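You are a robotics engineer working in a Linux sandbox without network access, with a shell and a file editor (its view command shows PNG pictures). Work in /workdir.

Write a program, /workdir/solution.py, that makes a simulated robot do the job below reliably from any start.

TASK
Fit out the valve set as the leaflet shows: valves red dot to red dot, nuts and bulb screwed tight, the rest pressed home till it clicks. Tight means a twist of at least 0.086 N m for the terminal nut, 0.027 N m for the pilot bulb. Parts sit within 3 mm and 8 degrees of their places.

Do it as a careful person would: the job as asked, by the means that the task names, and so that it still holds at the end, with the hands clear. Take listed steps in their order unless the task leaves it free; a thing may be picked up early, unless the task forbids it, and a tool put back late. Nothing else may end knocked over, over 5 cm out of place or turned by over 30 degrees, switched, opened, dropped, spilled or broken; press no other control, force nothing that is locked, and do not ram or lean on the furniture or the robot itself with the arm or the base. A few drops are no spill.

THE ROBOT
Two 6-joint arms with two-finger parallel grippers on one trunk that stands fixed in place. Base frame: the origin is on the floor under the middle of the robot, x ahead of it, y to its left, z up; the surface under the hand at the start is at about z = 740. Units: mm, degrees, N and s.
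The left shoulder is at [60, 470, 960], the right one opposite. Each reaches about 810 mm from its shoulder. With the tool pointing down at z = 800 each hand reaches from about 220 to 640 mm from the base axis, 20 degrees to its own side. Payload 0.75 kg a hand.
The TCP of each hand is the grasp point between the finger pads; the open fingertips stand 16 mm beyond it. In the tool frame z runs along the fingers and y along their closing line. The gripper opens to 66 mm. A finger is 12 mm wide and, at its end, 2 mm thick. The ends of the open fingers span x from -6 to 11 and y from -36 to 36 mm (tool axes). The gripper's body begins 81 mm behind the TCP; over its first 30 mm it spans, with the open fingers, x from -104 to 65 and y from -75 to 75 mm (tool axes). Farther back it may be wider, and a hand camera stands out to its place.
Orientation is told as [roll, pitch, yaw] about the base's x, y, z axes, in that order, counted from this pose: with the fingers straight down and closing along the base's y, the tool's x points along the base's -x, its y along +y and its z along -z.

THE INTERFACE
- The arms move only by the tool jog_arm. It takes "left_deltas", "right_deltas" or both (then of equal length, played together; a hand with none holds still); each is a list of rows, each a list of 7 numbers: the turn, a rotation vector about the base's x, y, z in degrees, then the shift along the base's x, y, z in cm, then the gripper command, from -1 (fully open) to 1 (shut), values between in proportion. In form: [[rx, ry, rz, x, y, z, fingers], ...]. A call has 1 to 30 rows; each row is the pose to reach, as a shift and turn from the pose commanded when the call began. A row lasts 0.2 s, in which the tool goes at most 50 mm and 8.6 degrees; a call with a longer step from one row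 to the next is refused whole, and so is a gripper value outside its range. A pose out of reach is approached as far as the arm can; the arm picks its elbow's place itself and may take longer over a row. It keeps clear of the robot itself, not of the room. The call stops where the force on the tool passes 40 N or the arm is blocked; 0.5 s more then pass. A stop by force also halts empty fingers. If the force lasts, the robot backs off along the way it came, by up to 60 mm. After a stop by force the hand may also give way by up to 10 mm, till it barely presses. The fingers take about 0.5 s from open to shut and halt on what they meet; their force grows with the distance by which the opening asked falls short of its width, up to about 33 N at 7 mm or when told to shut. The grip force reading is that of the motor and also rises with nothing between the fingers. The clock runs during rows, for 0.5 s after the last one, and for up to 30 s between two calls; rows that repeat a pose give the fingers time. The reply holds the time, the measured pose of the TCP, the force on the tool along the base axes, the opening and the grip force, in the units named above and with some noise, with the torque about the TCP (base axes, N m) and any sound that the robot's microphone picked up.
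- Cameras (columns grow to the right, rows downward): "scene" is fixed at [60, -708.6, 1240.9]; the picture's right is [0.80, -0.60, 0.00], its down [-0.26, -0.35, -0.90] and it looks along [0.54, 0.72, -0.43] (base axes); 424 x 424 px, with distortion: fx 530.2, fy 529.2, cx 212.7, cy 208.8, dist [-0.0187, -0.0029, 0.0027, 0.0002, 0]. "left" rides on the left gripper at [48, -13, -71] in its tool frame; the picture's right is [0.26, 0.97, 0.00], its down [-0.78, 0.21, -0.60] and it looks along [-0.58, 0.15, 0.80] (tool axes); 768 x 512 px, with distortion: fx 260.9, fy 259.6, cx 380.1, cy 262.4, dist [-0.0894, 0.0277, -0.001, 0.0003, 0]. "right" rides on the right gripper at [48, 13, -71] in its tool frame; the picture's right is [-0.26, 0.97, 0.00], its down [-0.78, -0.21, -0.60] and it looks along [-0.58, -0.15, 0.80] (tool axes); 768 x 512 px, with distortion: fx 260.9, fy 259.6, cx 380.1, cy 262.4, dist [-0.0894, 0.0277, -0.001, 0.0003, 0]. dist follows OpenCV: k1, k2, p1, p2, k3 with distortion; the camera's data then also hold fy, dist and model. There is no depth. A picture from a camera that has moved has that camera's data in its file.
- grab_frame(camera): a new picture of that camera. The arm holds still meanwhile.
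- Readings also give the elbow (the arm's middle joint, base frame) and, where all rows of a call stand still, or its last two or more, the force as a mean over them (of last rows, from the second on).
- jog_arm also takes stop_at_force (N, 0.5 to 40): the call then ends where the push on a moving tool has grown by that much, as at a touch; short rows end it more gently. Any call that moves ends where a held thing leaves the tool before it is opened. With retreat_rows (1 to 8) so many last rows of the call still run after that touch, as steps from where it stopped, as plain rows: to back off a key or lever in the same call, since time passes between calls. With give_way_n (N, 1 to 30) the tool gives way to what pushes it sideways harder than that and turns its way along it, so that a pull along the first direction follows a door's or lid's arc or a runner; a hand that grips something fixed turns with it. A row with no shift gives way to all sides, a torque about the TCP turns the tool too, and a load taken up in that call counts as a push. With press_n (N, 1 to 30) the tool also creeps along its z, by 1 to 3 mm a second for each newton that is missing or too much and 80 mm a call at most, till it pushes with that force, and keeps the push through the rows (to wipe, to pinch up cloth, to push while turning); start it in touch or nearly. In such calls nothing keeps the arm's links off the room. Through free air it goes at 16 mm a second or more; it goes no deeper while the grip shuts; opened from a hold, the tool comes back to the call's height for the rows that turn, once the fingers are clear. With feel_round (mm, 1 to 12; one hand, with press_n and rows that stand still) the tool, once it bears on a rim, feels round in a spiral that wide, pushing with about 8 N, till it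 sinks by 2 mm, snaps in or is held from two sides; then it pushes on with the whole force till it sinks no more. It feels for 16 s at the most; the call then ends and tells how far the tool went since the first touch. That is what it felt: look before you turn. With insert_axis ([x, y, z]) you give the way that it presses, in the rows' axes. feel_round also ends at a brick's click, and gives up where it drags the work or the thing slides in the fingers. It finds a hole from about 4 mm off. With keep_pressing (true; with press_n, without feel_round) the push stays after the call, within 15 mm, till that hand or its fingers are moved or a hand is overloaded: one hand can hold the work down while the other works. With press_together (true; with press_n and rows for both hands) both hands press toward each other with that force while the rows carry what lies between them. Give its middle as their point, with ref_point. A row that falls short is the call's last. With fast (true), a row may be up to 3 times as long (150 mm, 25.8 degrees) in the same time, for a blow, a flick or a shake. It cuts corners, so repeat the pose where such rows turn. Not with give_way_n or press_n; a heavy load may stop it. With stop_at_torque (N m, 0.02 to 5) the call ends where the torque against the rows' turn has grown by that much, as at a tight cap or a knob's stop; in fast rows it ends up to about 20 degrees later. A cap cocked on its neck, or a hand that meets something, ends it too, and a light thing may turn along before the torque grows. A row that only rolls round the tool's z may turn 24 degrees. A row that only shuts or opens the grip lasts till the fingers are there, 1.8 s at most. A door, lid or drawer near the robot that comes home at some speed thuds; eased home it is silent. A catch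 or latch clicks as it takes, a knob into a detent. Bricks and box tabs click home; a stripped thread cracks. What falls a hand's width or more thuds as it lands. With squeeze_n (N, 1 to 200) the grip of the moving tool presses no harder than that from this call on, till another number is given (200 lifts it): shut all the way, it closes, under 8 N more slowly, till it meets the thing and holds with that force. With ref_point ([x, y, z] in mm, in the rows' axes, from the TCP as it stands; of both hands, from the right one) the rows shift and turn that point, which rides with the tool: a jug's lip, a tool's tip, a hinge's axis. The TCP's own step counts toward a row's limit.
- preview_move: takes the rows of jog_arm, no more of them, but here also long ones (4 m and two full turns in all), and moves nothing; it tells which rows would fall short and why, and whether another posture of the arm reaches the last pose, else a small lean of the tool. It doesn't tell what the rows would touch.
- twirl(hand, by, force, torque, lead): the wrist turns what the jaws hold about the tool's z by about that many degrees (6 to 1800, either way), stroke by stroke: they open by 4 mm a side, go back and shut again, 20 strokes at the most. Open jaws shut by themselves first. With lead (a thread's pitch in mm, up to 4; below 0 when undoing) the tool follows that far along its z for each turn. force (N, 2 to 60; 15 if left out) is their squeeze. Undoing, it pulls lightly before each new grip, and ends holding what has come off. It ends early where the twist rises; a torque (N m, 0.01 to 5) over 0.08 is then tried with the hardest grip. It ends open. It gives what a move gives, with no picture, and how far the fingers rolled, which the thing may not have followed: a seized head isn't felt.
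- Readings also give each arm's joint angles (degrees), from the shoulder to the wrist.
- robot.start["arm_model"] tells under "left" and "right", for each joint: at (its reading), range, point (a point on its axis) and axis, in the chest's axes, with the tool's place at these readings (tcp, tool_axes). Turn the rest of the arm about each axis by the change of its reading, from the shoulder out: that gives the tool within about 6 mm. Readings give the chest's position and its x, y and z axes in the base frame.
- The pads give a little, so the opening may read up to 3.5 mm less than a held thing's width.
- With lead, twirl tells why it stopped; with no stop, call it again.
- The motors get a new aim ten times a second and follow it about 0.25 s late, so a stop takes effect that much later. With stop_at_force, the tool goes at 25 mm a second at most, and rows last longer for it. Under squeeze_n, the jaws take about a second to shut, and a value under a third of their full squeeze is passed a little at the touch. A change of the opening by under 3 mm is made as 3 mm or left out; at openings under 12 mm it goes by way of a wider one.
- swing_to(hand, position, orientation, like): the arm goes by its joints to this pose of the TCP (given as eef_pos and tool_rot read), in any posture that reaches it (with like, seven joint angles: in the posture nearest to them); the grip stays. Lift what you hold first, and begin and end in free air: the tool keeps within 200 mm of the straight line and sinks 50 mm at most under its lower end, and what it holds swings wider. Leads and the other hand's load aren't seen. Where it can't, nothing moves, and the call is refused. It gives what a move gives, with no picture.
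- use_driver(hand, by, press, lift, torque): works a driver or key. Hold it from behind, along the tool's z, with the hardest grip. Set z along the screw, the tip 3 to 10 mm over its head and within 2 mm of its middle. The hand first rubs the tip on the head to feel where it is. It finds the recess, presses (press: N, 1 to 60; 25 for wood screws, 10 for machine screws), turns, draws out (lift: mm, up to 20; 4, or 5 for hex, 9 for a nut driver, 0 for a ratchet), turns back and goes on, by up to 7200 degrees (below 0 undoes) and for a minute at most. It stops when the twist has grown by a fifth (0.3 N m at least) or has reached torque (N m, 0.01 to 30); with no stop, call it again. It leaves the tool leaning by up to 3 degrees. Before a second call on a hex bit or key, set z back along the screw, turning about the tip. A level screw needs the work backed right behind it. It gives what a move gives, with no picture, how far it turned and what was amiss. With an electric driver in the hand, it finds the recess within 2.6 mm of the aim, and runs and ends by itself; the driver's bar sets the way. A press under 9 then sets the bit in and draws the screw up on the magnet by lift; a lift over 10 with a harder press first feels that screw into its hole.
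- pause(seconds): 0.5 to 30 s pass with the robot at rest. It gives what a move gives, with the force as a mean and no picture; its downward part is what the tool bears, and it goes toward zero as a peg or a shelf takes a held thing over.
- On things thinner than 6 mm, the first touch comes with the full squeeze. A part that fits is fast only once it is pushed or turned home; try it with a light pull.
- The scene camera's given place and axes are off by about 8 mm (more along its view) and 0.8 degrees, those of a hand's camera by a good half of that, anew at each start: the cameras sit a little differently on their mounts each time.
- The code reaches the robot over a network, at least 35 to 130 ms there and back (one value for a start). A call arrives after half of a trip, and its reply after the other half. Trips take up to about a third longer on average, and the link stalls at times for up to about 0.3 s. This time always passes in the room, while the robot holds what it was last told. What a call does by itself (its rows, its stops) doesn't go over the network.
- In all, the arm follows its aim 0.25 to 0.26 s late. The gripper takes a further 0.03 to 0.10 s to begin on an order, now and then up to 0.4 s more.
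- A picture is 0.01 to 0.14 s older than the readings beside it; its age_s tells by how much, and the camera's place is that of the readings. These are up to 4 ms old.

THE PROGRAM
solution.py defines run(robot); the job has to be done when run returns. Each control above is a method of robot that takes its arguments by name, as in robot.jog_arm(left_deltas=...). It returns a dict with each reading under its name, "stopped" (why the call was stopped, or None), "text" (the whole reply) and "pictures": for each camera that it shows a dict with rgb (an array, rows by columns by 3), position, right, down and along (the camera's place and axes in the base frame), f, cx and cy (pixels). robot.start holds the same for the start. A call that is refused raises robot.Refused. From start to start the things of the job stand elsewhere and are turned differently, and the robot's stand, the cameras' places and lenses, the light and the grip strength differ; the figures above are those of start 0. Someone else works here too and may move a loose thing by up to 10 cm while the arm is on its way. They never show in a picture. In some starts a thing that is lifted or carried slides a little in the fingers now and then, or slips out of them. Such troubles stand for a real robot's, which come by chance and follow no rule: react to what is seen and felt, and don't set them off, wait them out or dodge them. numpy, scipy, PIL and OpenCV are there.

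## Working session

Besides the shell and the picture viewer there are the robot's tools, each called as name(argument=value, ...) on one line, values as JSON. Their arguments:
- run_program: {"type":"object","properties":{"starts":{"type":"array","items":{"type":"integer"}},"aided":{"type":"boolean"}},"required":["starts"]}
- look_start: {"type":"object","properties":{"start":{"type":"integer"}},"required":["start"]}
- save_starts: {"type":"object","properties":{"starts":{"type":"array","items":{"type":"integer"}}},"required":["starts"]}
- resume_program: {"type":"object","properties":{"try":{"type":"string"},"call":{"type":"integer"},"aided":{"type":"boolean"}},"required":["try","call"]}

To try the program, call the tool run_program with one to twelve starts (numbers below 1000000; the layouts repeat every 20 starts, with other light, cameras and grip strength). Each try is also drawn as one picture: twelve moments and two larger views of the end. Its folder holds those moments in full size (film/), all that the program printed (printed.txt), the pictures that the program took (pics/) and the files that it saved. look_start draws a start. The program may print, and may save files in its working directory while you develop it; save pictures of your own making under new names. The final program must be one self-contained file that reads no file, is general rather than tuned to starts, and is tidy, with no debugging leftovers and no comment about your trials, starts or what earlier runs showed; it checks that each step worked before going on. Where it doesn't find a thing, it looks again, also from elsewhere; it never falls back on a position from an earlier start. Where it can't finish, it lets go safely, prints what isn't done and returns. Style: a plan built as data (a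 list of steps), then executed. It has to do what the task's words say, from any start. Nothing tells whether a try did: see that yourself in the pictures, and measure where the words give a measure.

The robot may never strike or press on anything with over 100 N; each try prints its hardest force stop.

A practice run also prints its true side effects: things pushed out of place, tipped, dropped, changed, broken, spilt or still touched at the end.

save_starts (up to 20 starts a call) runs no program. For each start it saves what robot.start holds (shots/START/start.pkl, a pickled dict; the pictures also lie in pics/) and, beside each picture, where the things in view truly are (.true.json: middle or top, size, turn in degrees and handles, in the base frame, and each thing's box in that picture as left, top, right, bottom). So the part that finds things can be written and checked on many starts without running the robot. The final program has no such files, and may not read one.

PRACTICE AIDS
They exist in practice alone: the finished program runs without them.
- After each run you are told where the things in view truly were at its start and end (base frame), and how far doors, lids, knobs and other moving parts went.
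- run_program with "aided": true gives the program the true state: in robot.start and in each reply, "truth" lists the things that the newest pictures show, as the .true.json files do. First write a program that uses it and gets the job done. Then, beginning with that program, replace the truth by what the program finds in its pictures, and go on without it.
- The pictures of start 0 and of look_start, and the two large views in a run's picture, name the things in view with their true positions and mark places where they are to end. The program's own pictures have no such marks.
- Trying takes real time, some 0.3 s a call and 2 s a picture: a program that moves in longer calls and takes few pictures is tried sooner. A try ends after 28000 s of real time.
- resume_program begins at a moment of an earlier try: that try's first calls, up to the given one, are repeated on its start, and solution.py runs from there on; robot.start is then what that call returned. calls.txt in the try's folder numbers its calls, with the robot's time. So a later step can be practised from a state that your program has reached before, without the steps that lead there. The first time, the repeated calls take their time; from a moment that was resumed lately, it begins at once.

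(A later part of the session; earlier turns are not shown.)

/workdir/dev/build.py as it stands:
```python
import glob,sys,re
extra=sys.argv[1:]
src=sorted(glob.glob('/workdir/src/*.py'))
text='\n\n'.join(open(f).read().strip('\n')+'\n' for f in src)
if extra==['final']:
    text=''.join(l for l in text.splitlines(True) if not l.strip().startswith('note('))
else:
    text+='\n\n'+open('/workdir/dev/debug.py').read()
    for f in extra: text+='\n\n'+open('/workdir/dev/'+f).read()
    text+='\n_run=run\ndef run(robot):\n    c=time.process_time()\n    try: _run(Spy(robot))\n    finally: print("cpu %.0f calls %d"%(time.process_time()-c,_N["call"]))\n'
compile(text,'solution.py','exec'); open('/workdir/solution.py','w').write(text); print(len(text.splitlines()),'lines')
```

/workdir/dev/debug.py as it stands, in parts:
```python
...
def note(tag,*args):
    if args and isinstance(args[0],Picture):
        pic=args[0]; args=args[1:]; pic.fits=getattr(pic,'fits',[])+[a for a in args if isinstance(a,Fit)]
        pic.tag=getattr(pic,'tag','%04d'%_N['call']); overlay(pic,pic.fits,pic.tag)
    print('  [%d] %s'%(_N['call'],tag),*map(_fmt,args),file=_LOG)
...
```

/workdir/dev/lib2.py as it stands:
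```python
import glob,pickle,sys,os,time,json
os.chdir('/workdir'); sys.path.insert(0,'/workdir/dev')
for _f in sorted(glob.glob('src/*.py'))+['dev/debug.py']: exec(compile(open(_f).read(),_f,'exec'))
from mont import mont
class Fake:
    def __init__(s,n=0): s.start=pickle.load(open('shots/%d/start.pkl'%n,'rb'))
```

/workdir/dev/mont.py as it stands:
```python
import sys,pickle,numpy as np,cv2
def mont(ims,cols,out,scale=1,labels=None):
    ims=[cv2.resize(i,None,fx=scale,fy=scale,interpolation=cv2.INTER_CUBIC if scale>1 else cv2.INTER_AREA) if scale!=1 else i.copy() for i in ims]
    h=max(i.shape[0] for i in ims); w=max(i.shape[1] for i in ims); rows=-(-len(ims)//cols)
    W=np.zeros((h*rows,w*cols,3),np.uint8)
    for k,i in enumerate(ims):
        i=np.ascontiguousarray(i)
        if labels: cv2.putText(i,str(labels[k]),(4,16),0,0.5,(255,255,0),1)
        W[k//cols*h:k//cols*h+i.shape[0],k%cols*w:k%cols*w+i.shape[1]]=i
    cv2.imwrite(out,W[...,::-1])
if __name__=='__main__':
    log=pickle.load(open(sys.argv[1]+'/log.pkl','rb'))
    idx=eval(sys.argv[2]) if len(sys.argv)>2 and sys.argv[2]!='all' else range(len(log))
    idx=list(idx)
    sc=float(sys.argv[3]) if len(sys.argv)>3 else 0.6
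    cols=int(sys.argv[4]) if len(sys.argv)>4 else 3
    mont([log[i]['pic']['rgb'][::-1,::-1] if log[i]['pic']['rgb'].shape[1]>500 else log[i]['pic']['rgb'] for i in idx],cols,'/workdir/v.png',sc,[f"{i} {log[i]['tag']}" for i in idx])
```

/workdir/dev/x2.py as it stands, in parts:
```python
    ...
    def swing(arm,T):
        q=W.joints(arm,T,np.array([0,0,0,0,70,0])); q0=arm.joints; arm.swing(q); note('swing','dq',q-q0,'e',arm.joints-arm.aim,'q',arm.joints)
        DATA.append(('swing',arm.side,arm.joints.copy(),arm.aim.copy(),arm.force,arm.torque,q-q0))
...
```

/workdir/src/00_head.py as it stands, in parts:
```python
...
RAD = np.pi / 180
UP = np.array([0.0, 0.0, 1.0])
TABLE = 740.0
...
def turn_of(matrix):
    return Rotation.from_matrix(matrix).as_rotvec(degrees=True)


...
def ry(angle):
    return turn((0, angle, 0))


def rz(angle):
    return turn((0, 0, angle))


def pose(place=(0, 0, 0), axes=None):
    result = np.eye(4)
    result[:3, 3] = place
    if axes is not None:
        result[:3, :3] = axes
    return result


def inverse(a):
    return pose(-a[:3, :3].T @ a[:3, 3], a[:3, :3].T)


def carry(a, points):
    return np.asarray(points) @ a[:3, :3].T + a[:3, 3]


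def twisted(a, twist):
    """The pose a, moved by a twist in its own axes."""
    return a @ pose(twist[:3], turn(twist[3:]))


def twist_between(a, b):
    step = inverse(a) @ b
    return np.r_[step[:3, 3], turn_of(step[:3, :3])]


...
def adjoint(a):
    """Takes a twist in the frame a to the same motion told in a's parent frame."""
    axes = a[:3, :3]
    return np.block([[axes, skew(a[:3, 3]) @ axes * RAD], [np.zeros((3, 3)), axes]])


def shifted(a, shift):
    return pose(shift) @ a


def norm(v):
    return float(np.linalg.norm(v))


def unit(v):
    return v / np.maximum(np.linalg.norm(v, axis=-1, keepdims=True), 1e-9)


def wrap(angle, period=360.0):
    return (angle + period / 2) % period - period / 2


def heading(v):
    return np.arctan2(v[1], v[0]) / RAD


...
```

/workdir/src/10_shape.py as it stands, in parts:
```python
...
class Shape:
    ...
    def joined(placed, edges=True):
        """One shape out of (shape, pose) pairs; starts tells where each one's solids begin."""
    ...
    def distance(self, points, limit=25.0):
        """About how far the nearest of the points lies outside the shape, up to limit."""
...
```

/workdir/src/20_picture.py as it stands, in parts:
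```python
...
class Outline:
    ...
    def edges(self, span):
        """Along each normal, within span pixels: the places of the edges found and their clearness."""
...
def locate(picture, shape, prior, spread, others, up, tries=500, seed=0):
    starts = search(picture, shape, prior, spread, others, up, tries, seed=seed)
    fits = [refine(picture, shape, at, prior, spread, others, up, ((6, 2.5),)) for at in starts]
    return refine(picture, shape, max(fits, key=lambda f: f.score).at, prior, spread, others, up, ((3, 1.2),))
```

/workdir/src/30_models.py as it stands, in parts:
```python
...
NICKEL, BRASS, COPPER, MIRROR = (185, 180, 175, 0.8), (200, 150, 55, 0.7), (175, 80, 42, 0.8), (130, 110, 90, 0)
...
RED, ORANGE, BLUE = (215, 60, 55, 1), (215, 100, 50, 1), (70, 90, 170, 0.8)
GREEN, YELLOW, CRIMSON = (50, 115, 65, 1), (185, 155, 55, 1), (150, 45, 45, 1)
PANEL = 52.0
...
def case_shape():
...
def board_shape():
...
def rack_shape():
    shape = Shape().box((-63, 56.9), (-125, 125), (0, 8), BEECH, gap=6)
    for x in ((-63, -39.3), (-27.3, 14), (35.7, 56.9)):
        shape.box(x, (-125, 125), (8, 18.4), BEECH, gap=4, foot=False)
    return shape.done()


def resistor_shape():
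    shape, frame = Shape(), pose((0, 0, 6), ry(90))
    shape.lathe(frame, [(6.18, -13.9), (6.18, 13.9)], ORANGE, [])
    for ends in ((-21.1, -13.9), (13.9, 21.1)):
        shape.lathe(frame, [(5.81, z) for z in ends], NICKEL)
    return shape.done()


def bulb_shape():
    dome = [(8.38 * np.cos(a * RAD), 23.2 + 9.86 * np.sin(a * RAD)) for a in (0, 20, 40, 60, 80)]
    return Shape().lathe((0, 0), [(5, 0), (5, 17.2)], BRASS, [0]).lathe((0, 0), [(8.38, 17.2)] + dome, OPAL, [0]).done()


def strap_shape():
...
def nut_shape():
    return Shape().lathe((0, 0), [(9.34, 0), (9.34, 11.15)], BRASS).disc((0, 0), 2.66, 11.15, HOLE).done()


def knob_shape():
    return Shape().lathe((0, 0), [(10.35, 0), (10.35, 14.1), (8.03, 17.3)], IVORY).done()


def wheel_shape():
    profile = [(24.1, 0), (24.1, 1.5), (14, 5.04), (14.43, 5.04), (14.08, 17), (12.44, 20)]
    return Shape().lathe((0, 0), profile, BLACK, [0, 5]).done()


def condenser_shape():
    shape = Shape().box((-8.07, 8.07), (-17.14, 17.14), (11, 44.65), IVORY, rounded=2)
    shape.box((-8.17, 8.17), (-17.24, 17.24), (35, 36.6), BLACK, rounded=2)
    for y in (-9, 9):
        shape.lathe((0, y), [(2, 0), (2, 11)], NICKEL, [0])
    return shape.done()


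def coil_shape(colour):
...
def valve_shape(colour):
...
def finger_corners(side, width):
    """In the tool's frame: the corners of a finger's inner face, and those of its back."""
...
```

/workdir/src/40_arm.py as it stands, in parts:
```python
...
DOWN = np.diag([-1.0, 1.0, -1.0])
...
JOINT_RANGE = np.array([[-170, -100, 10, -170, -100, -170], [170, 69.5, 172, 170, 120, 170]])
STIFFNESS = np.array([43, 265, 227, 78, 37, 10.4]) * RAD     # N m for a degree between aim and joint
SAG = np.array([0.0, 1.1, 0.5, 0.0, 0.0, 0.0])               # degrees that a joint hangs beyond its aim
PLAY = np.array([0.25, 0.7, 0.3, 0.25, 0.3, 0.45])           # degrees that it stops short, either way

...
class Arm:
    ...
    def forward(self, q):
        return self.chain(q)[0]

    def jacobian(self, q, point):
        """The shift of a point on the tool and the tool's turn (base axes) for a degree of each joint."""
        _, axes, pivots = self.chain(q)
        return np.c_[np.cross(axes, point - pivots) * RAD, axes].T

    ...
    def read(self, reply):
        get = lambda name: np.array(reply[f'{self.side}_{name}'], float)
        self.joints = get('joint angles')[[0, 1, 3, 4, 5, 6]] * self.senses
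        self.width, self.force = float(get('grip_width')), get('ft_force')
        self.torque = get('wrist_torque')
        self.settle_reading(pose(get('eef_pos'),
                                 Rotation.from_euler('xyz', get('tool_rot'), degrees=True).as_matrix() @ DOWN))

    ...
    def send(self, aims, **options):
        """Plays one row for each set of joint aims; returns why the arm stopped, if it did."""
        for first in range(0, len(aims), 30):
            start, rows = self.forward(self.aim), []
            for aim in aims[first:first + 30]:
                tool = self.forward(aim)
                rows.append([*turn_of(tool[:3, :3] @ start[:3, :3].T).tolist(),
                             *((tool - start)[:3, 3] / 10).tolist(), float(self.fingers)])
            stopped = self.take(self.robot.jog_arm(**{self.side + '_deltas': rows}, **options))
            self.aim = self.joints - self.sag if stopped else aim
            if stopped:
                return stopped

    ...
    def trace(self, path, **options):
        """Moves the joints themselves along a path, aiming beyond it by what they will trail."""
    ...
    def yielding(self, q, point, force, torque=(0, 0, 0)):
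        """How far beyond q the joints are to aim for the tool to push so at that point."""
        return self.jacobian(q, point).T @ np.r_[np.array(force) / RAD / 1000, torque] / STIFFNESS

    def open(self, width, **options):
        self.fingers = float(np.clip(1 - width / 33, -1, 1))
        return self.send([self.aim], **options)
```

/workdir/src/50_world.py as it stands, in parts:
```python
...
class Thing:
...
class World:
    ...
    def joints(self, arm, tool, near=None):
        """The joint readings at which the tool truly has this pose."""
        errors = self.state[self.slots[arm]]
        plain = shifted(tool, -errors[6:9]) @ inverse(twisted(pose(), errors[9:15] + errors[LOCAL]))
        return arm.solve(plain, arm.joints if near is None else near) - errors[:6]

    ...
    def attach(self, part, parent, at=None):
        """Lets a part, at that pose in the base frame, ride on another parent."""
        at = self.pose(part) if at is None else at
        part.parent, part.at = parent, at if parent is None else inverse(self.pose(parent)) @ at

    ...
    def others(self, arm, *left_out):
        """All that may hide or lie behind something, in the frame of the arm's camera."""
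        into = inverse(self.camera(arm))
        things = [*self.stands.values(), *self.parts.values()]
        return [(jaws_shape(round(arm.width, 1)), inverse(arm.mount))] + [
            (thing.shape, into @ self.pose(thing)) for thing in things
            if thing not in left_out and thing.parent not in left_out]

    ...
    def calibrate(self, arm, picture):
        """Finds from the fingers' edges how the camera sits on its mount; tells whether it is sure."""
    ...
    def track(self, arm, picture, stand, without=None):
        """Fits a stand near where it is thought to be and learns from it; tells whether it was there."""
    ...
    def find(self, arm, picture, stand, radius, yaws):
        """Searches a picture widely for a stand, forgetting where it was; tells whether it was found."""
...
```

```bash
cd /workdir; cat > dev/t14.py <<'E'
from lib2 import *
A={s:Arm(Fake(),s) for s in('left','right')}
for r in(0,14):
  D=pickle.load(open('runs/008_start%d/data.pkl'%r,'rb'))
  for tag,side,q,aim,F,T,x in D[-12:]:
    a=A[side]; tau=a.jacobian(q,a.forward(q)[:3,3]).T@np.r_[F/RAD/1000,T]
    print(tag,'q',q,'aim',aim,'tau',tau,'cart',twist_between(a.forward(aim),a.forward(q))[[1,3,5]])
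E
cd dev; python t14.py
```

```text
swing q [ 29.09  -0.34 112.06   3.64  69.79  29.33] aim [ 29.17  -0.43 110.72   3.69  70.17  29.51] tau [-0.14  0.69  2.   -0.23  0.92 -0.03] cart [-3.91  0.58 -0.03]
swing q [-39.45  30.24  80.63   2.16  35.05   3.03] aim [-39.55  29.87  79.39   2.1   34.72   3.48] tau [0.33 0.21 1.82 0.07 1.15 0.  ] cart [-0.15  0.07 -0.45]
line q [-39.54  38.09  84.03   1.68  23.57   4.07] aim [-39.8   37.64  83.9    1.38  23.14   4.46] tau [ 0.27 -1.1  -0.71  0.03 -0.18 -0.  ] cart [ 2.5  -0.18 -0.33]
line q [-39.68  40.33  84.21   1.99  21.2    3.89] aim [-39.81  39.77  84.34   1.19  20.51   4.62] tau [ 0.42 -1.03 -0.82  0.08 -0.26  0.03] cart [ 1.81 -0.26 -0.09]
line q [-39.58  40.71  84.85   0.62  19.57   5.1 ] aim [-39.3   40.35  84.49   1.04  19.57   4.72] tau [-0.87 -1.14 -0.67 -0.11 -0.17 -0.02] cart [-3.95  0.37  0.22]
line q [-39.54  40.94  84.79   0.8   19.3    4.97] aim [-39.28  41.09  83.86   1.79  19.26   3.66] tau [-0.11 -3.31  0.02  0.02  0.52  0.04] cart [-4.42  0.55  0.58]
push q [-39.56  41.05  84.55   1.34  19.51   4.05] aim [-39.28  41.49  84.13   1.79  19.83   3.66] tau [-0.23 -4.27 -0.84 -0.03  0.09 -0.01] cart [-3.28  0.28  0.19]
push q [-39.52  41.19  84.02   1.18  20.39   4.27] aim [-39.28  42.14  84.59   1.79  20.77   3.65] tau [-0.55 -8.13 -3.63 -0.04 -0.81  0.03] cart [-1.89  0.17  0.23]
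push q [-39.61  41.16  84.11   2.    20.27   3.08] aim [-39.28  42.8   85.05   1.78  21.7    3.65] tau [-0.34 -9.95 -5.43 -0.02 -1.73 -0.01] cart [-0.73 -0.22 -0.13]
push q [-39.53  41.17  83.95   1.41  20.67   4.03] aim [-39.28  44.11  85.97   1.78  23.58   3.64] tau [  0.17 -15.57 -11.02   0.03  -4.19  -0.03] cart [ 1.43 -0.39  0.21]
push q [-39.59  41.12  83.71   2.16  21.58   3.18] aim [-39.28  45.42  86.89   1.77  25.46   3.63] tau [ -0.08 -21.46 -15.91   0.06  -6.15  -0.03] cart [ 3.7  -0.92  0.08]
line q [-39.49  31.52  80.26   2.75  35.33   2.48] aim [-39.28  29.48  79.12   2.83  35.15   2.46] tau [-0.06  1.59  0.99 -0.01  0.22  0.01] cart [-4.75  0.43  0.21]
swing q [ 30.82  -0.5  112.32  -1.1   68.79  25.42] aim [ 30.89  -0.7  111.18  -1.28  69.14  26.01] tau [-0.31  0.21  1.09 -0.16  0.58 -0.03] cart [-1.87  0.27 -0.49]
swing q [-42.22  21.11  94.59   2.97  30.37  -3.41] aim [-42.37  20.66  94.53   3.09  30.02  -3.21] tau [-0.02 -1.84 -1.33 -0.04 -0.35 -0.04] cart [ 1.17 -0.05 -0.4 ]
line q [-42.48  29.78  99.08   6.35  18.    -6.84] aim [-42.62  29.56  98.82   5.48  17.55  -5.97] tau [ 0.65 -1.27 -1.05  0.07 -0.29 -0.  ] cart [ 2.33 -0.39 -0.14]
line q [-42.53  32.46  99.36   6.47  15.    -6.61] aim [-42.11  32.12  99.16   5.32  14.66  -5.23] tau [ 0.46 -1.08 -0.66  0.1  -0.15  0.05] cart [-2.96 -0.09  0.1 ]
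line q [-42.52  33.14  99.47   6.78  14.19  -6.83] aim [-42.09  32.84  99.23   6.15  13.88  -6.54] tau [-0.03 -1.14 -0.73  0.02 -0.19  0.01] cart [-3.49  0.05  0.7 ]
line q [-42.44  33.45  99.54   6.68  13.26  -6.94] aim [-42.07  33.61  99.26   6.58  13.11  -7.05] tau [-0.42 -3.38 -1.16 -0.04 -0.18 -0.02] cart [-3.33  0.16  0.52]
push q [-42.46  33.53  99.4    7.39  13.17  -7.99] aim [-42.07  33.97  99.51   6.57  13.65  -7.05] tau [-0.43 -5.44 -2.22 -0.02 -0.66 -0.01] cart [-3.2   0.09  0.16]
push q [-42.43  33.58  99.15   6.79  13.67  -7.2 ] aim [-42.07  34.57  99.94   6.55  14.55  -7.05] tau [-0.61 -7.58 -4.69  0.   -1.75  0.  ] cart [-3.52  0.26  0.33]
push q [-42.42  33.58  99.07   6.7   13.87  -7.1 ] aim [-42.07  35.16 100.36   6.54  15.45  -7.05] tau [-0.33 -9.54 -6.76  0.11 -2.64  0.06] cart [-3.76  0.37  0.32]
push q [-42.38  33.56  98.96   6.3   14.22  -6.51] aim [-42.07  36.36 101.21   6.51  17.25  -7.05] tau [ -0.31 -14.82 -11.66   0.07  -4.58  -0.04] cart [-4.16  0.62  0.47]
push q [-42.45  33.51  98.8    7.06  14.86  -7.44] aim [-42.07  37.55 102.06   6.48  19.06  -7.06] tau [ -0.69 -20.96 -16.63   0.2   -6.54   0.05] cart [-4.36  0.63  0.27]
line q [-42.08  22.15  95.08   2.31  30.65  -2.63] aim [-42.06  20.31  94.2    2.15  30.38  -2.13] tau [-0.13  2.01  1.3  -0.03  0.32 -0.01] cart [-0.1  -0.1  -0.29]
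```

```bash
cd /workdir; python - <<'E'
s=open('src/40_arm.py').read()
s=s.replace("np.array([43, 265, 227, 78, 37, 10.4]) * RAD    ","np.array([75, 260, 260, 75, 80, 11]) * RAD      ")
s=s.replace("SAG = np.array([0.0, 1.1, 0.5, 0.0, 0.0, 0.0])  ","SAG = np.array([0.0, 1.2, 0.5, 0.0, 0.1, 0.0])  ")
s=s.replace("PLAY = np.array([0.25, 0.7, 0.3, 0.25, 0.3, 0.45]) ","PLAY = np.array([0.22, 0.75, 0.45, 0.2, 0.3, 0.4])")
s=s.replace("self.aim = self.joints - self.sag if stopped else aim","self.aim = self.joints if stopped else aim")
open('src/40_arm.py','w').write(s)
E
cat > src/60_planner.py <<'E'
# ----------------------------------------------------------------------------------------
# Choosing grasps and ways. Most sockets lie beyond the reach of an upright tool, so the
# hand takes each part at the lean that it will need when it sets the part down.
# ----------------------------------------------------------------------------------------
STRAIGHT_WRIST = np.array([0, 0, 0, 0, 70, 0])
PAD, TIP = 3.0, 16.5                    # tool x of the pads' middle, tool z of the fingertips
ANY_TURN = tuple(range(0, 360, 15))


@dataclass(eq=False)
class Kind:
    """How a sort of part is held and fitted; heights count from the part's underside."""
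    width: float                        # between the jaws
    tips: float                         # height of the fingertips
    bite: float                         # from the fingertips up to the gripped point
    entry: float                        # height over its seat at which it first meets the case
    turns: tuple = ANY_TURN             # turns that leave the part looking the same
    closing: tuple = (0,)               # the jaws' closing line, as turns from the part's y
    room: float = 14.0                  # how much wider than the part the jaws open
    rolls: bool = False                 # whether it is round about the closing line
    middle: float = 0.0                 # height of its middle


@dataclass
class Grasp:
    cost: float
    arm: Arm
    pick: np.ndarray                    # the tool's pose in the frame of the part as it lies
    place: np.ndarray                   # the tool's pose in the frame of the seat


def hold(kind, heading_, lean):
    """The tool's pose in a part's frame; a positive lean lowers the camera's side."""
    height = kind.middle if kind.rolls else kind.tips + kind.bite * np.cos(lean * RAD) + 5 * abs(np.sin(lean * RAD))
    return pose((0, 0, height), rz(heading_) @ ry(-lean) @ DOWN) @ pose((-PAD, 0, kind.bite - TIP))


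@functools.lru_cache(maxsize=32)
def hand_points(sign, width):
    """Points all over the gripper, in the tool's frame."""
    points, along = [], np.linspace(0, 1, 16)[:, None] ** 1.4
    for side in (-1, 1):
        inner, back = finger_corners(side, width)
        ridges = np.array([a + along * (b - a) for a, b in (inner[[0, 4]], inner[[1, 2]], back[[1, 2]], back[[0, 4]])])
        points += [*ridges, *(ridges + np.roll(ridges, 1, 0)) / 2]
        points.append(list(itertools.product((16, 27), side * (width / 2 + np.array([8, 17, 27])), (-41, -50, -60))))
    for x, y, z in (((-30, -15, 0, 14, 28), np.linspace(-75, 75, 11), (-74, -100)),
                    ((44, 55, 66), -13 * sign + np.array([-11, 0, 11]), (-68, -80, -94)),
                    ((-104, -80, -55), (-26, 0, 26), (-92, -118, -145)),
                    ((-35, 0, 35), (-35, 0, 35), (-125, -150, -175, -200))):
        points.append(list(itertools.product(x, y, z)))
    return np.concatenate(points)


class Planner:
    def __init__(self, world):
        self.world = world

    def obstacles(self, *left_out):
        things = [*self.world.stands.values(), *self.world.parts.values()]
        return Shape.joined([(thing.shape, self.world.pose(thing)) for thing in things
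                             if thing not in left_out and not isinstance(thing.parent, Arm)], edges=False)

    @staticmethod
    def clearance(obstacles, points):
        return min([points[:, 2].min() - TABLE] + [obstacles.distance(points[k:k + 150], 12.0)
                                                   for k in range(0, len(points), 150)])

    def strain(self, arm, tool):
        """How awkward a pose is for an arm; infinite where it cannot work there."""
        if arm.stretch(tool) > 610:
            return np.inf
        q = self.world.joints(arm, tool, STRAIGHT_WRIST)
        stretch = arm.stretch(arm.forward(q))
        if stretch > 596 or abs(q[4]) < 9 or (q < JOINT_RANGE[0]).any() or (q > JOINT_RANGE[1] - 2).any():
            return np.inf
        return (max(0, stretch - 572) / 14) ** 2 + (max(0, 30 - abs(q[4])) / 11) ** 2 + (q[3] / 110) ** 2 + (q[5] / 130) ** 2

    def crowding(self, arm, tool, width, obstacles, rises=(0, 14, 32)):
        points = carry(tool, hand_points(arm.sign, round(width)))
        gap = min(self.clearance(obstacles, points + rise * UP) for rise in rises)
        return np.inf if gap < 1.0 else (max(0, 6 - gap) / 2.2) ** 2

    def best_hold(self, arm, kind, at, holds, obstacles, bound):
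        """The least (cost, hold) below bound among some holds on a part at this pose."""
        best = (bound, None)
        for strain, k in sorted((self.strain(arm, at @ h) + extra, k) for k, (extra, h) in enumerate(holds)):
            if strain >= best[0]:
                break
            cost = strain + self.crowding(arm, at @ holds[k][1], kind.width + kind.room, obstacles)
            if cost < best[0]:
                best = (cost, holds[k][1])
        return best

    def grasp(self, part, source, seat, arms=None, leans=range(-64, 65, 4), bound=60.0):
        """The easiest way for one hand to bring a part from source to seat, or None."""
        kind, obstacles, best = part.kind, self.obstacles(part), Grasp(bound, None, None, None)
        price = lambda lean: (lean / 22) ** 2 + (0.6 if lean < 0 else 0)
        families = [(price(lean), [(0, hold(kind, closing + yaw, lean)) for yaw in kind.turns])
                    for lean in sorted(leans, key=price) for closing in kind.closing]
        if kind.rolls:
            families = [(0, [(cost / 2, h) for cost, holds in families for _, h in holds])]
        for (cost, holds), arm in itertools.product(families, arms or self.world.arms.values()):
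            if cost >= best.cost:
                break
            if max(norm(at[:3, 3] - arm.shoulder) for at in (source, seat)) > 830:
                continue
            placing, place = self.best_hold(arm, kind, seat, holds, obstacles, best.cost - cost)
            if place is not None:
                picking, pick = self.best_hold(arm, kind, source, holds, obstacles, best.cost - cost - placing)
                if pick is not None:
                    best = Grasp(cost + placing + picking, arm, pick, place)
        return best if best.arm else None

    def by_way_of_table(self, part, source, seat, bound=60.0):
        """A free spot on the table from which another grasp gets the part to its seat: (grasp, spot) or None."""
        obstacles, case = self.obstacles(part), self.world.pose(self.world.stands['case'])
        spots = [np.array([x, case[1, 3] + y, TABLE]) for y in (0, -50, 50) for x in (case[0, 3] - 175, 290)]
        ring = np.array([(55 * np.cos(a), 55 * np.sin(a), 10) for a in np.arange(24) * np.pi / 12] + [(0, 0, 10)])
        best = None
        for spot in [spot for spot in spots if obstacles.distance(spot + ring) > 5][:3]:
            for yaw in (0,) if part.kind.turns == ANY_TURN else (0, 45, -45):
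                rest = pose(spot, rz(yaw) @ seat[:3, :3])
                onward = self.grasp(part, rest, seat, bound=bound)
                first = onward and self.grasp(part, source, rest, bound=bound - onward.cost)
                if first:
                    bound, best = first.cost + onward.cost - 0.5, (first, rest)
            if best:
                return best

    def raised(self, arm, tool, rise, near):
        """The joints for a pose lifted by rise, drawn in toward the shoulder if need be."""
        tool = shifted(tool, rise * UP)
        inward = unit((arm.shoulder - tool[:3, 3]) * [1, 1, 0])
        for _ in range(40):
            q = self.world.joints(arm, tool, near)
            if arm.stretch(arm.forward(q)) < 598:
                break
            tool = shifted(tool, 2 * inward)
        return q

    def way(self, arm, q):
        """How far to rise here, and how far above the goal to arrive, for a clear swing between."""
        obstacles, here, there = self.obstacles(), self.world.tool(arm), self.world.tool(arm, q)
        points = hand_points(arm.sign, round(arm.width))[::2]
        if arm.held:
            points = np.r_[points, carry(arm.held.at, arm.held.shape.edges[::5, :3])]
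        for level in min(here[2, 3], there[2, 3]) + np.arange(0, 281, 35):
            rises = [max(0, level - tool[2, 3]) for tool in (here, there)]
            a, b = self.raised(arm, here, rises[0], arm.joints), self.raised(arm, there, rises[1], q)
            steps = np.linspace(0, 1, 3 + int(abs(b - a).max() / 2.5))
            if all(self.clearance(obstacles, carry(self.world.tool(arm, a + (b - a) * s), points)) > 11 for s in steps):
                break
        return rises
E
cat > src/90_plan.py <<'E'
# ----------------------------------------------------------------------------------------
# The job
# ----------------------------------------------------------------------------------------
RESISTOR = Kind(width=42.2, tips=2, bite=3.5, entry=6, turns=(0, 180), closing=(90,), room=10, rolls=True, middle=6)
BULB = Kind(width=16.8, tips=16.5, bite=5, entry=10, middle=20)
STRAP = Kind(width=12.5, tips=0.5, bite=6, entry=11.3, turns=(0, 180), middle=4)
NUT = Kind(width=18.7, tips=2.5, bite=4, entry=9.8, middle=5.5)
KNOB = Kind(width=20.7, tips=3.5, bite=4.5, entry=12, middle=8.5)
WHEEL = Kind(width=28.6, tips=7, bite=4, entry=19.6, middle=10)
CONDENSER = Kind(width=16.2, tips=22, bite=8, entry=11, turns=(0, 180), closing=(90,), middle=25)
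COIL = Kind(width=13.3, tips=56, bite=8, entry=11.5, turns=(0, 180), closing=(90,), middle=40)
VALVE = Kind(width=39.5, tips=55, bite=8, entry=12, turns=(0,), closing=ANY_TURN, room=12, middle=45)


@dataclass
class Step:
    name: str
    kind: Kind
    shape: Shape
    stand: str                          # what the part lies on at first
    store: tuple                        # its place there
    seat: tuple                         # its place on the case, the height counted from the panel
    fix: str                            # what makes it hold


PLAN = [
    Step('resistor', RESISTOR, resistor_shape(), 'board', (-25.8, 30.55, 8), (26, 2, 3.7), 'press'),
    Step('pilot bulb', BULB, bulb_shape(), 'board', (34, -19, 8), (124, 2, 2.7), 'screw'),
    Step('copper strap', STRAP, strap_shape(), 'board', (-26, -19, 16), (103, -60, 11.6), 'lay'),
    Step('left nut', NUT, nut_shape(), 'board', (-30, -100, 8), (80, -60, 13.1), 'screw'),
    Step('right nut', NUT, nut_shape(), 'board', (30, -100, 8), (126, -60, 13.1), 'screw'),
    Step('left knob', KNOB, knob_shape(), 'board', (-30, -59, 8), (-4, -60, 1.9), 'press'),
    Step('right knob', KNOB, knob_shape(), 'board', (30, -59, 8), (34, -60, 1.9), 'press'),
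    Step('left wheel', WHEEL, wheel_shape(), 'board', (-30, 95, 8), (-115, -58, 1.9), 'press'),
    Step('right wheel', WHEEL, wheel_shape(), 'board', (30, 95, 8), (-57, -58, 1.9), 'press'),
    Step('condenser', CONDENSER, condenser_shape(), 'board', (32.1, 31.1, 10), (78, 2, 2), 'press'),
    Step('green coil', COIL, coil_shape(GREEN), 'rack', (-33.15, -75, 8), (-74, 2, 1.5), 'press'),
    Step('yellow coil', COIL, coil_shape(YELLOW), 'rack', (-33.15, 0, 8), (-28, 2, 1.5), 'press'),
    Step('red coil', COIL, coil_shape(CRIMSON), 'rack', (-33.15, 75, 8), (-120, 2, 1.5), 'press'),
    Step('third valve', VALVE, valve_shape(MIRROR), 'rack', (25, -96, 8), (36, 60.3, 1), 'press'),
    Step('second valve', VALVE, valve_shape(MIRROR), 'rack', (25, -32, 8), (-36, 60.3, 1), 'press'),
    Step('blue valve', VALVE, valve_shape(BLUE), 'rack', (25, 32, 8), (108, 60.3, 1), 'press'),
    Step('first valve', VALVE, valve_shape(MIRROR), 'rack', (25, 96, 8), (-108, 60.3, 1), 'press'),
]

# Each stand: its shape, about where to look for it, and the hand that looks.
STANDS = [('rack', rack_shape(), (520, 240), 'left'),
          ('board', board_shape(), (520, -290), 'right'),
          ('case', case_shape(), (530, -10), 'right')]


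def furnish(robot):
    stands = {name: Thing(name, shape, at=pose((*place, TABLE), rz(-90))) for name, shape, place, _ in STANDS}
    parts = {step.name: Thing(step.name, step.shape, stands[step.stand], pose(step.store), step.kind) for step in PLAN}
    return World(robot, stands, parts)
E
cat > dev/t15.py <<'E'
from lib2 import *
def layout(n):
    W=furnish(Fake(n)); T={}
    for f in glob.glob('shots/%d/pics/*.true.json'%n):
        d=json.load(open(f)); d=d['things'] if isinstance(d,dict) and 'things' in d else d
        for t in d: T[t['name']]=t
    return W,T
if __name__=='__main__':
    print(open(glob.glob('shots/0/pics/*scene.true.json')[0]).read()[:600])
E
cd dev; python t15.py
```

```text
{"time_s": 0.0, "things": [{"name": "valve set case", "centre": [566.0, -2.0, 777.0], "size": [308.0, 198.0, 75.0], "yaw": -86.0, "tilt": 0, "foot_top_z": [740.0, 815.0], "box": [118, 187, 300, 302]}, {"name": "copper strap", "centre": [503.0, -246.0, 760.0], "size": [62.0, 16.0, 9.0], "yaw": -94.0, "tilt": 0, "foot_top_z": [756.0, 765.0], "box": [252, 306, 282, 328]}, {"name": "silvered valve", "centre": [473.0, 233.0, 791.0], "size": [41.0, 41.0, 87.0], "yaw": -85.0, "tilt": 0, "foot_top_z": [748.0, 835.0], "box": [92, 175, 112, 213]}, {"name": "silvered valve", "centre": [600.0, 244.0, 791.
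```

```bash
cd /workdir; cat > dev/t15.py <<'E'
from lib2 import *
def layout(n):
    W=furnish(Fake(n)); T={}
    for f in glob.glob('shots/%d/pics/*.true.json'%n):
        for t in json.load(open(f))['things']: T[t['name']]=t
    for st,cands in(('case',[('valve set case',(0,0))]),('board',[('copper strap',(-26,-19)),('resistor cartridge',(-25.8,30.55))]),('rack',[('blue valve',(25,32)),('yellow coil',(-33,0))])):
        nm,off=next(c for c in cands if c[0] in T); t=T[nm]
        W.stands[st].at=pose((*t['centre'][:2],TABLE),rz(t['yaw']))@pose((-off[0],-off[1],0))
    return W,T
def leanof(h): return np.degrees(np.arcsin(-h[2,0]))
def describe(W,g,src,dst):
    a=g.arm; q0=W.joints(a,src@g.pick,STRAIGHT_WRIST); q1=W.joints(a,dst@g.place,STRAIGHT_WRIST)
    return '%s%+d c%.0f'%(a.side[0].upper(),round(leanof(dst@g.place)),g.cost)
if __name__=='__main__':
    W,T=layout(0)
    for k,t in T.items(): print(k,t['size'],t['foot_top_z'],end='; ')
    print()
    for n in range(20):
        W,T=layout(n); P=Planner(W); out=[]; t0=time.process_time(); case=W.stands['case']
        for st in PLAN:
            part=W.parts[st.name]; src=W.pose(part); seat=W.pose(case)@pose(np.add(st.seat,(0,0,PANEL)))
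            g=P.grasp(part,src,seat); s=describe(W,g,src,seat) if g else '-'
            if g is None or g.cost>6:
                v=P.by_way_of_table(part,src,seat,bound=g.cost-2 if g else 60)
                if v: g2=P.grasp(part,v[1],seat); s+='(%s,%s)'%(describe(W,v[0],src,v[1]),describe(W,g2,v[1],seat))
            out.append(s); W.attach(part,case,seat)
        print(n,W.pose(case)[:2,3].astype(int),' '.join(out),'%.0fs'%(time.process_time()-t0))
E
cd dev; python t15.py
```

```text
valve set case [308.0, 198.0, 75.0] [740.0, 815.0]; copper strap [62.0, 16.0, 9.0] [756.0, 765.0]; silvered valve [41.0, 41.0, 87.0] [748.0, 835.0]; blue valve [41.0, 41.0, 87.0] [748.0, 835.0]; red coil [15.0, 50.0, 78.0] [748.0, 825.0]; green coil [15.0, 50.0, 78.0] [748.0, 825.0]; yellow coil [15.0, 50.0, 78.0] [748.0, 825.0]; plug-in condenser [16.0, 34.0, 46.0] [750.0, 796.0]; resistor cartridge [42.0, 12.0, 12.0] [748.0, 760.0]; tuning wheel [48.0, 48.0, 20.0] [748.0, 768.0]; small knob [21.0, 21.0, 17.0] [748.0, 765.0]; terminal nut [19.0, 19.0, 11.0] [748.0, 759.0]; 
0 [566  -2] R+36 c6 R+16 c1 R+8 c2 R+8 c3 R+4 c3 R+20 c3 R+16 c2 R+44 c5 R+32 c3 R+24 c2 L+28 c3 L+48 c6 L+16 c1 L+60 c11(L+4 c0,R+44 c5) L+48 c6 -(L+4 c0,R+32 c3) L+28 c2 3s
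1 [573  -6] R+40 c6 R+12 c0 R+8 c3 R+8 c3 R+4 c3 R+24 c3 R+16 c2 R+48 c7(R+12 c0,L+4 c0) R+32 c3 R+24 c2 L+32 c3 L+48 c7 L+20 c1 L+60 c12(L+4 c0,R+40 c5) L+52 c8 -(L+8 c0,R+32 c2) L+32 c3 4s
2 [502 -97] R+0 c3 R+0 c0 R+8 c3 R+4 c3 R+4 c3 R+4 c1 R+4 c1 R+16 c1 R+8 c0 R+0 c0 L-36 c5 L+56 c10(L+16 c1,R+16 c1) L+28 c2 R+48 c7(L+16 c1,R+12 c0) L+48 c10(L+16 c1,R+24 c2) -(L+16 c1,R+0 c0) L+36 c3 6s
3 [507  -1] R+24 c4 R+0 c0 R+8 c2 R+4 c3 R+4 c3 R+12 c2 R+4 c1 R+40 c4 R+24 c1 R+8 c0 L+16 c1 L+24 c2 L+8 c0 L+48 c5 L+28 c4 L-60 c19(L+0 c0,R+16 c1) L+20 c1 2s
4 [483  -5] R+16 c4 R+0 c0 R+8 c2 R+4 c3 R+4 c3 R+8 c1 R+4 c1 R+36 c3 R+20 c1 R+4 c0 L+12 c1 L+20 c1 L+4 c0 L+44 c6 L+28 c2 L-56 c15(L+4 c0,R+8 c0) L+16 c1 2s
5 [501   2] R+24 c5 R+0 c0 R+8 c2 R+4 c3 R+4 c3 R+12 c2 R+4 c1 R+36 c3 R+24 c1 R+12 c0 L+12 c0 L+24 c2 L+4 c0 L+44 c5 L+28 c2 -(L+0 c0,R+16 c1) L+16 c1 2s
6 [547   3] R+36 c5 R+12 c0 R+8 c2 R+4 c3 R+4 c3 R+20 c2 R+12 c2 R+44 c5 R+28 c2 R+20 c2 L+24 c2 L+36 c4 L+12 c0 L+56 c7(L+0 c0,R+40 c5) L+32 c6 -(L+8 c0,R+28 c2) L+24 c1 2s
7 [562   6] R+40 c6 R+16 c1 R+8 c3 R+8 c3 R+4 c3 R+24 c3 R+16 c2 R+48 c6(R+12 c0,L+0 c0) R+32 c3 R+24 c2 L+24 c2 L+36 c5 L+16 c1 L+56 c8(L+0 c0,R+44 c5) L+44 c6 -(L+4 c0,R+32 c2) L+28 c2 3s
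8 [543   4] R+36 c6 R+8 c0 R+8 c2 R+4 c3 R+4 c3 R+20 c2 R+12 c2 R+44 c8(R+8 c0,L+0 c0) R+32 c3 R+20 c1 L+20 c1 L+32 c4 L+12 c1 L+52 c6(L+0 c0,R+36 c4) L+32 c7(L+0 c0,L+36 c4) -(L+4 c0,R+24 c1) L+28 c2 4s
9 [498  -2] R+20 c4 R+0 c0 R+8 c2 R+4 c3 R+4 c3 R+12 c2 R+4 c1 R+32 c3 R+20 c1 R+8 c0 L+12 c0 L+24 c2 L+0 c0 L+40 c5 L+24 c2 -(L+0 c0,R+16 c1) L+16 c1 3s
10 [533  -1] R+28 c4 R+12 c0 R+8 c2 R+4 c3 R+4 c3 R+16 c2 R+8 c1 R+36 c3 R+24 c1 R+20 c1 L+20 c2 L-36 c5 L+4 c0 L+52 c7(L+0 c0,R+40 c4) L+28 c4 -(L+0 c0,R+28 c2) L+16 c1 3s
11 [559  -8] R+32 c5 R+12 c1 R+8 c3 R+4 c3 R+4 c3 R+20 c3 R+12 c2 R+40 c5 R+28 c2 R+20 c2 L+28 c3 L-44 c6 L+16 c1 L+60 c11(L+4 c0,R+40 c5) L+44 c6 -(L+4 c0,R+32 c2) L+28 c2 2s
12 [557   2] R+40 c6 R+12 c0 R+8 c2 R+8 c3 R+4 c3 R+20 c3 R+12 c2 R+48 c7(R+4 c0,L+0 c0) R+32 c3 R+24 c2 L+24 c2 L+36 c4 L+16 c1 L+56 c8(L+0 c0,R+40 c4) L+44 c5 -(L+0 c0,R+28 c2) L+28 c2 3s
13 [524   8] R+32 c5 R+8 c0 R+8 c2 R+4 c3 R+4 c3 R+16 c2 R+8 c1 R+40 c5 R+28 c2 R+16 c1 L+16 c1 L-28 c3 L+4 c0 L+48 c5 L+44 c5 -(L+0 c0,R+24 c1) L+20 c1 2s
14 [495   4] R+24 c4 R+0 c0 R+8 c2 R+4 c3 R+4 c3 R+12 c2 R+4 c1 R+36 c4 R+24 c1 R+8 c0 L+8 c0 L+20 c1 L+0 c0 L+40 c5 L+24 c2 L-56 c16(L+0 c0,R+16 c1) L+16 c1 3s
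15 [558   8] R+40 c6 R+16 c1 R+8 c2 R+8 c3 R+4 c3 R+20 c3 R+16 c2 R+44 c6 R+32 c3 R+24 c2 L+20 c3 L+52 c7 L+12 c1 L+56 c8(L+0 c0,R+44 c5) L+44 c6 -(L+0 c0,R+32 c2) L+24 c1 3s
16 [506 -10] R+24 c4 R+0 c0 R+8 c2 R+4 c3 R+4 c3 R+12 c2 R+4 c1 R+36 c4 R+24 c1 R+8 c0 L+16 c1 L+28 c2 L+8 c0 L+48 c5 L+28 c4 -(L+0 c0,R+12 c0) L+20 c1 2s
17 [575   2] R+40 c6 R+20 c1 R+8 c3 R+12 c3 R+4 c3 R+24 c3 R+16 c2 R+44 c5 R+32 c2 R+28 c2 L-32 c4 L+52 c7 L+20 c1 -(L+4 c0,R+48 c6) L+44 c5 -(L+4 c0,R+36 c4) L+28 c2 3s
18 [492  -3] R+20 c4 R+0 c0 R+8 c3 R+4 c3 R+4 c3 R+8 c1 R+4 c1 R+32 c2 R+20 c1 R+8 c0 L+8 c1 L+24 c2 L+0 c0 L+48 c5 L+24 c2 -(L+0 c0,R+16 c1) L+12 c0 3s
19 [489   5] R+20 c4 R+0 c0 R+8 c3 R+4 c3 R+4 c3 R+12 c2 R+4 c1 R+32 c3 R+20 c1 R+8 c0 L+8 c0 L+20 c1 L+0 c0 L+40 c5 L+24 c1 L-56 c16(L+0 c0,R+16 c1) L+12 c0 3s
```

```bash
cd /workdir; cat > src/70_hands.py <<'E'
# ----------------------------------------------------------------------------------------
# Moving and looking
# ----------------------------------------------------------------------------------------
def leaning(place, heading_, lean):
    return pose(place, rz(heading_) @ ry(-lean) @ DOWN)


class Hands:
    def __init__(self, world):
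        self.world, self.planner = world, Planner(world)

    def glide(self, arm, tool, free=True, step=14.0, **options):
        """A straight move to a true pose."""
        start = self.world.tool(arm)
        twist, path = twist_between(start, tool), [arm.joints]
        count = int(max(norm(twist[:3]) / step, norm(twist[3:]) / 5)) + 1
        for k in range(1, count + 1):
            path.append(self.planner.raised(arm, twisted(start, twist * k / count), 0, path[-1]))
        stopped, miss = arm.trace(path[1:], **options)
        if free and not stopped:
            arm.sag = np.clip(arm.sag + 0.6 * miss, SAG - 0.8, SAG + 0.8)
        note('glide', 'err', (self.world.tool(arm) - tool)[:3, 3], 'rot', turn_of(self.world.tool(arm)[:3, :3] @ tool[:3, :3].T), 'q', arm.joints, 'e', arm.joints - arm.aim)
        return stopped

    def rise(self, arm, height):
        return self.glide(arm, shifted(self.world.tool(arm), height * UP), step=20.0)

    def settle(self, arm, tool, point, tolerance, tries=4):
        """Brings a point of the tool to where it is at that pose, sideways to within the tolerance."""
        for _ in range(tries):
            self.glide(arm, tool)
            miss = carry(self.world.tool(arm), point) - carry(tool, point)
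            if norm(miss[:2]) < tolerance and abs(miss[2]) < 3 * tolerance:
                break
        return miss

    def travel(self, arm, tool, above=22.0):
        """Goes to a pose by a clear way, arriving from above."""
        q = self.planner.raised(arm, tool, above, STRAIGHT_WRIST)
        here, there = self.planner.way(arm, q)
        if here > 1:
            self.rise(arm, here)
        arm.swing(self.planner.raised(arm, tool, above + there, q))
        if above + there > 1:
            self.glide(arm, tool)

    def stand_by(self, arm):
        home = leaning((330, 330 * arm.sign, 990), 0, 0)
        if norm((self.world.tool(arm) - home)[:3, 3]) > 60:
            self.travel(arm, home, 0)

    def look(self, arm, *stands, without=None):
        picture = self.world.look(arm)
        return picture, [self.world.track(arm, picture, stand, without) for stand in stands]

    def fit_part(self, arm, picture, part, spread, at=None):
        """Fits a part round a pose in the base frame; returns the fit and the pose found."""
        camera = self.world.camera(arm)
        prior = inverse(camera) @ (self.world.pose(part) if at is None else at)
        fit = locate(picture, part.shape, prior, spread, self.world.others(arm, part), camera[2, :3])
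        note('part', picture, part.name, fit, 'score', fit.score, twist_between(prior, fit.at))
        return fit, camera @ fit.at

    def fit_held(self, arm, picture):
        part = arm.held
        into = adjoint(inverse(part.at) @ pose((PAD, 0, TIP - 2)))
        fit, at = self.fit_part(arm, picture, part, into @ np.diag([0.8, 0.4, 0.8, 1, 3, 1]))
        self.world.attach(part, arm, at)
        return fit
E
cat > dev/x4.py <<'E'
def survey(H):
    W=H.world; L,R=W.arms['left'],W.arms['right']; S=W.stands
    for arm in (L,R): arm.swing(W.joints(arm,leaning((420,270*arm.sign,1000),0,5),STRAIGHT_WRIST))
    for arm,name in((L,'rack'),(R,'board')):
        p=W.look(arm); W.calibrate(arm,p); W.find(arm,p,S[name],130,np.arange(-45,46,4.5))
    R.swing(W.joints(R,leaning((400,-70,1000),10,10))); p=W.look(R); W.calibrate(R,p); W.find(R,p,S['case'],130,np.arange(-30,31,3.)); W.track(R,p,S['board'])
    at=lambda n,*v: carry(W.pose(S[n]),v)
    for arm,T,names in((R,leaning(at('case',60,-70,170),30,20),('case','board')),(R,leaning(at('board',0,-30,150),0,0),('board','case')),(L,leaning(at('case',-60,-70,170),-30,20),('case','rack')),(L,leaning(at('rack',0,-70,190),0,0),('rack','case'))):
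        arm.swing(W.joints(arm,T)); p=W.look(arm); W.calibrate(arm,p)
        for n in names: W.track(arm,p,S[n])
def pick(H,part,g):
    W=H.world; arm=g.arm; kind=part.kind
    for other in W.arms.values():
        if other is not arm: H.stand_by(other)
    arm.fingers=1-(kind.width+kind.room)/33; arm.open(kind.width+kind.room)
    H.travel(arm,shifted(W.pose(part)@g.pick,(0,0,26)))
    stand=part.parent or W.stands['case']
    pic,ok=H.look(arm,stand,without=part)
    fit,at=H.fit_part(arm,pic,part,np.diag([1.5,1.5,.3,.3,.3,2])); W.attach(part,part.parent,at)
    T=at@g.pick; P=(PAD,0,TIP)
    H.settle(arm,shifted(T,(0,0,8)),P,1.0); H.settle(arm,T,P,.7,3)
    before=W.tool(arm); arm.open(0); note('closed',arm.width,'moved',twist_between(before,W.tool(arm)))
    W.attach(part,arm); arm.held=part
    off=carry(part.at,(0,0,kind.middle))[1]; part.at=shifted(part.at,(0,-off,0)); note('offcentre',off)
    H.rise(arm,28)
    pic,ok=H.look(arm,stand); H.fit_held(arm,pic)
def hover(H,part,g,seat):
    W=H.world; arm=g.arm; kind=part.kind
    rel=seat()@g.place@part.at; yaw=heading((inverse(seat())@rel)[:,0])
    if kind.rolls: aimed=lambda: seat()@pose((0,0,6))@pose(axes=(inverse(seat())@rel)[:3,:3]*0+g.place[:3,:3])@pose(-carry(part.at,(0,0,6)))
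    else:
        if kind.turns!=ANY_TURN: yaw=min(kind.turns,key=lambda t:abs(wrap(t-yaw)))
        aimed=lambda: seat()@pose(axes=rz(yaw))@inverse(part.at)
    H.travel(arm,shifted(aimed(),(0,0,kind.entry+14)))
    pic,ok=H.look(arm,W.stands['case']); H.fit_held(arm,pic)
    H.settle(arm,shifted(aimed(),(0,0,kind.entry+4)),part.at[:3,3],.6,2)
    pic,ok=H.look(arm,W.stands['case']); H.fit_held(arm,pic)
    H.settle(arm,shifted(aimed(),(0,0,kind.entry+2)),part.at[:3,3],.45)
    return aimed
def state(H,part,seat):
    a=inverse(seat())@H.world.pose(part); arm=part.parent
    note('STATE',a[:3,3],'tilt',a[:2,2]/RAD,'F',arm.force,'w',arm.width)
    return a[2,3]
def push(H,arm,part,T,F):
    W=H.world; now=carry(W.tool(arm),part.at[:3,3]); T=shifted(T,now-carry(T,part.at[:3,3])-.5*UP)
    q=W.joints(arm,T); aim=q-arm.sag+np.sign(W.joints(arm,shifted(T,-UP))-q)*PLAY*[0,1,1,0,1,0]+arm.yielding(q,carry(arm.forward(q),carry(part.at,(0,0,part.kind.middle))),(0,0,-F))
    a0=arm.aim; return arm.send([a0+(aim-a0)*k/2 for k in(1,2,2)])
def release(H,arm,part,parent,at):
    W=H.world; H.glide(arm,W.tool(arm),free=False) if 0 else None
    a0=arm.aim; aim=arm.joints-arm.sag*[0,.6,.6,0,0,0]; arm.send([a0+(aim-a0)*k/2 for k in(1,2)])
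    arm.open(part.kind.width+part.kind.room); arm.held=None; W.attach(part,parent,at)
    H.rise(arm,30)
    pic,ok=H.look(arm,W.stands['case'],without=part); fit,at=H.fit_part(arm,pic,part,np.diag([.7,.7,3,2,2,2]))
def fit(H,st):
    W=H.world; part=W.parts[st.name]; case=W.stands['case']; seat=lambda: W.pose(case)@pose(np.add(st.seat,(0,0,PANEL)))
    note('=====',st.name)
    g=H.planner.grasp(part,W.pose(part),seat())
    if g is None or g.cost>6:
        v=H.planner.by_way_of_table(part,W.pose(part),seat(),bound=g.cost-2 if g else 60)
        if v:
            g,rest=v; note('via table',g.arm.side,g.cost); pick(H,part,g); aimed=hover(H,part,g,lambda:rest) if 0 else None
            arm=g.arm; T=rest@g.place; yaw=heading((T@part.at)[:,0]); rest=pose(rest[:3,3],rz(yaw)); T=rest@inverse(part.at)
            H.travel(arm,shifted(T,(0,0,12))); H.settle(arm,shifted(T,(0,0,3)),part.at[:3,3],1,2); H.glide(arm,shifted(T,(0,0,-1.5)),free=False); state(H,part,lambda:rest)
            at=W.pose(part); release(H,arm,part,None,pose((*at[:2,3],TABLE),rz(heading(at[:,0]))))
            g=H.planner.grasp(part,W.pose(part),seat())
    arm=g.arm; note('grasp',arm.side,g.cost,np.degrees(np.arcsin(-g.place[2,0])))
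    pick(H,part,g); aimed=hover(H,part,g,seat); kind=part.kind
    h=state(H,part,seat)
    for z in list(np.arange(kind.entry-3,1,-4))+[-1]:
        H.glide(arm,shifted(aimed(),(0,0,z)),free=False); h=state(H,part,seat)
        if h>z+2.5: break
    if st.fix=='press':
        for F in (4,8,12,16,20,24,28,32):
            arm.sounds=''; s=push(H,arm,part,aimed(),F); h=state(H,part,seat)
            if s or 'click' in arm.sounds: break
    pic,ok=H.look(arm,case); H.fit_held(arm,pic); state(H,part,seat)
    release(H,arm,part,case,seat())
ONLY=None
def run(robot):
    H=Hands(furnish(robot)); survey(H)
    for st in PLAN:
        if st.fix!='screw' and (ONLY is None or st.name in ONLY): fit(H,st)
E
cat > dev/x4a.py <<'E'
ONLY=['resistor','copper strap','left knob','right wheel','condenser','green coil','second valve','blue valve']
E
python dev/build.py x4.py x4a.py
```

```text
1429 lines
```

run_program(starts=[14])

```text
start 14: the program ran to its end; ended at 302 s after 333 calls; force stops 1, the hardest at 40 N; side effects: none; picture: runs/010_start14/film.png
truly, at the start (base frame, mm): valve set case middle [495.0, 4.0, 777.0], turned -91.0 degrees; copper strap middle [500.0, -240.0, 760.0], turned -94.0 degrees; silvered valve middle [462.0, 229.0, 791.0], turned -93.0 degrees; silvered valve middle [590.0, 223.0, 791.0], turned -93.0 degrees; silvered valve middle [398.0, 232.0, 791.0], turned -93.0 degrees; blue valve middle [526.0, 226.0, 791.0], turned -93.0 degrees; red coil middle [572.0, 282.0, 787.0], turned -93.0 degrees; green coil middle [422.0, 289.0, 787.0], turned -93.0 degrees; yellow coil middle [497.0, 286.0, 787.0], turned -93.0 degrees; plug-in condenser middle [546.0, -301.0, 773.0], turned -94.0 degrees; resistor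 cartridge middle [549.0, -243.0, 754.0], turned -94.0 degrees; tuning wheel middle [614.0, -243.0, 758.0], turned -94.0 degrees; tuning wheel middle [610.0, -303.0, 758.0], turned -94.0 degrees; small knob middle [460.0, -233.0, 756.0], turned -94.0 degrees; small knob middle [456.0, -293.0, 756.0], turned -94.0 degrees; terminal nut middle [419.0, -230.0, 753.0], turned -94.0 degrees
truly, at the end (base frame, mm): valve set case middle [495.0, 4.0, 777.0], turned -91.0 degrees; copper strap middle [432.0, -97.0, 809.0], turned -93.0 degrees; silvered valve middle [560.0, 37.0, 837.0], turned -91.0 degrees; silvered valve middle [590.0, 223.0, 791.0], turned -93.0 degrees; silvered valve middle [398.0, 233.0, 791.0], turned -93.0 degrees; blue valve middle [556.0, -104.0, 837.0], turned -91.0 degrees; red coil middle [572.0, 282.0, 787.0], turned -93.0 degrees; green coil middle [498.0, 78.0, 832.0], turned -92.0 degrees; yellow coil middle [497.0, 286.0, 787.0], turned -93.0 degrees; plug-in condenser middle [495.0, -74.0, 816.0], turned -92.0 degrees; resistor cartridge middle [496.0, -21.0, 804.0], turned -91.0 degrees; tuning wheel middle [614.0, -244.0, 758.0], turned -94.0 degrees; tuning wheel middle [438.0, 63.0, 804.0], turned -46.0 degrees; small knob middle [435.0, 10.0, 803.0], turned -76.0 degrees; small knob middle [456.0, -293.0, 756.0], turned -94.0 degrees; terminal nut middle [419.0, -230.0, 753.0], turned -94.0 degrees
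cpu 16 calls 333
```

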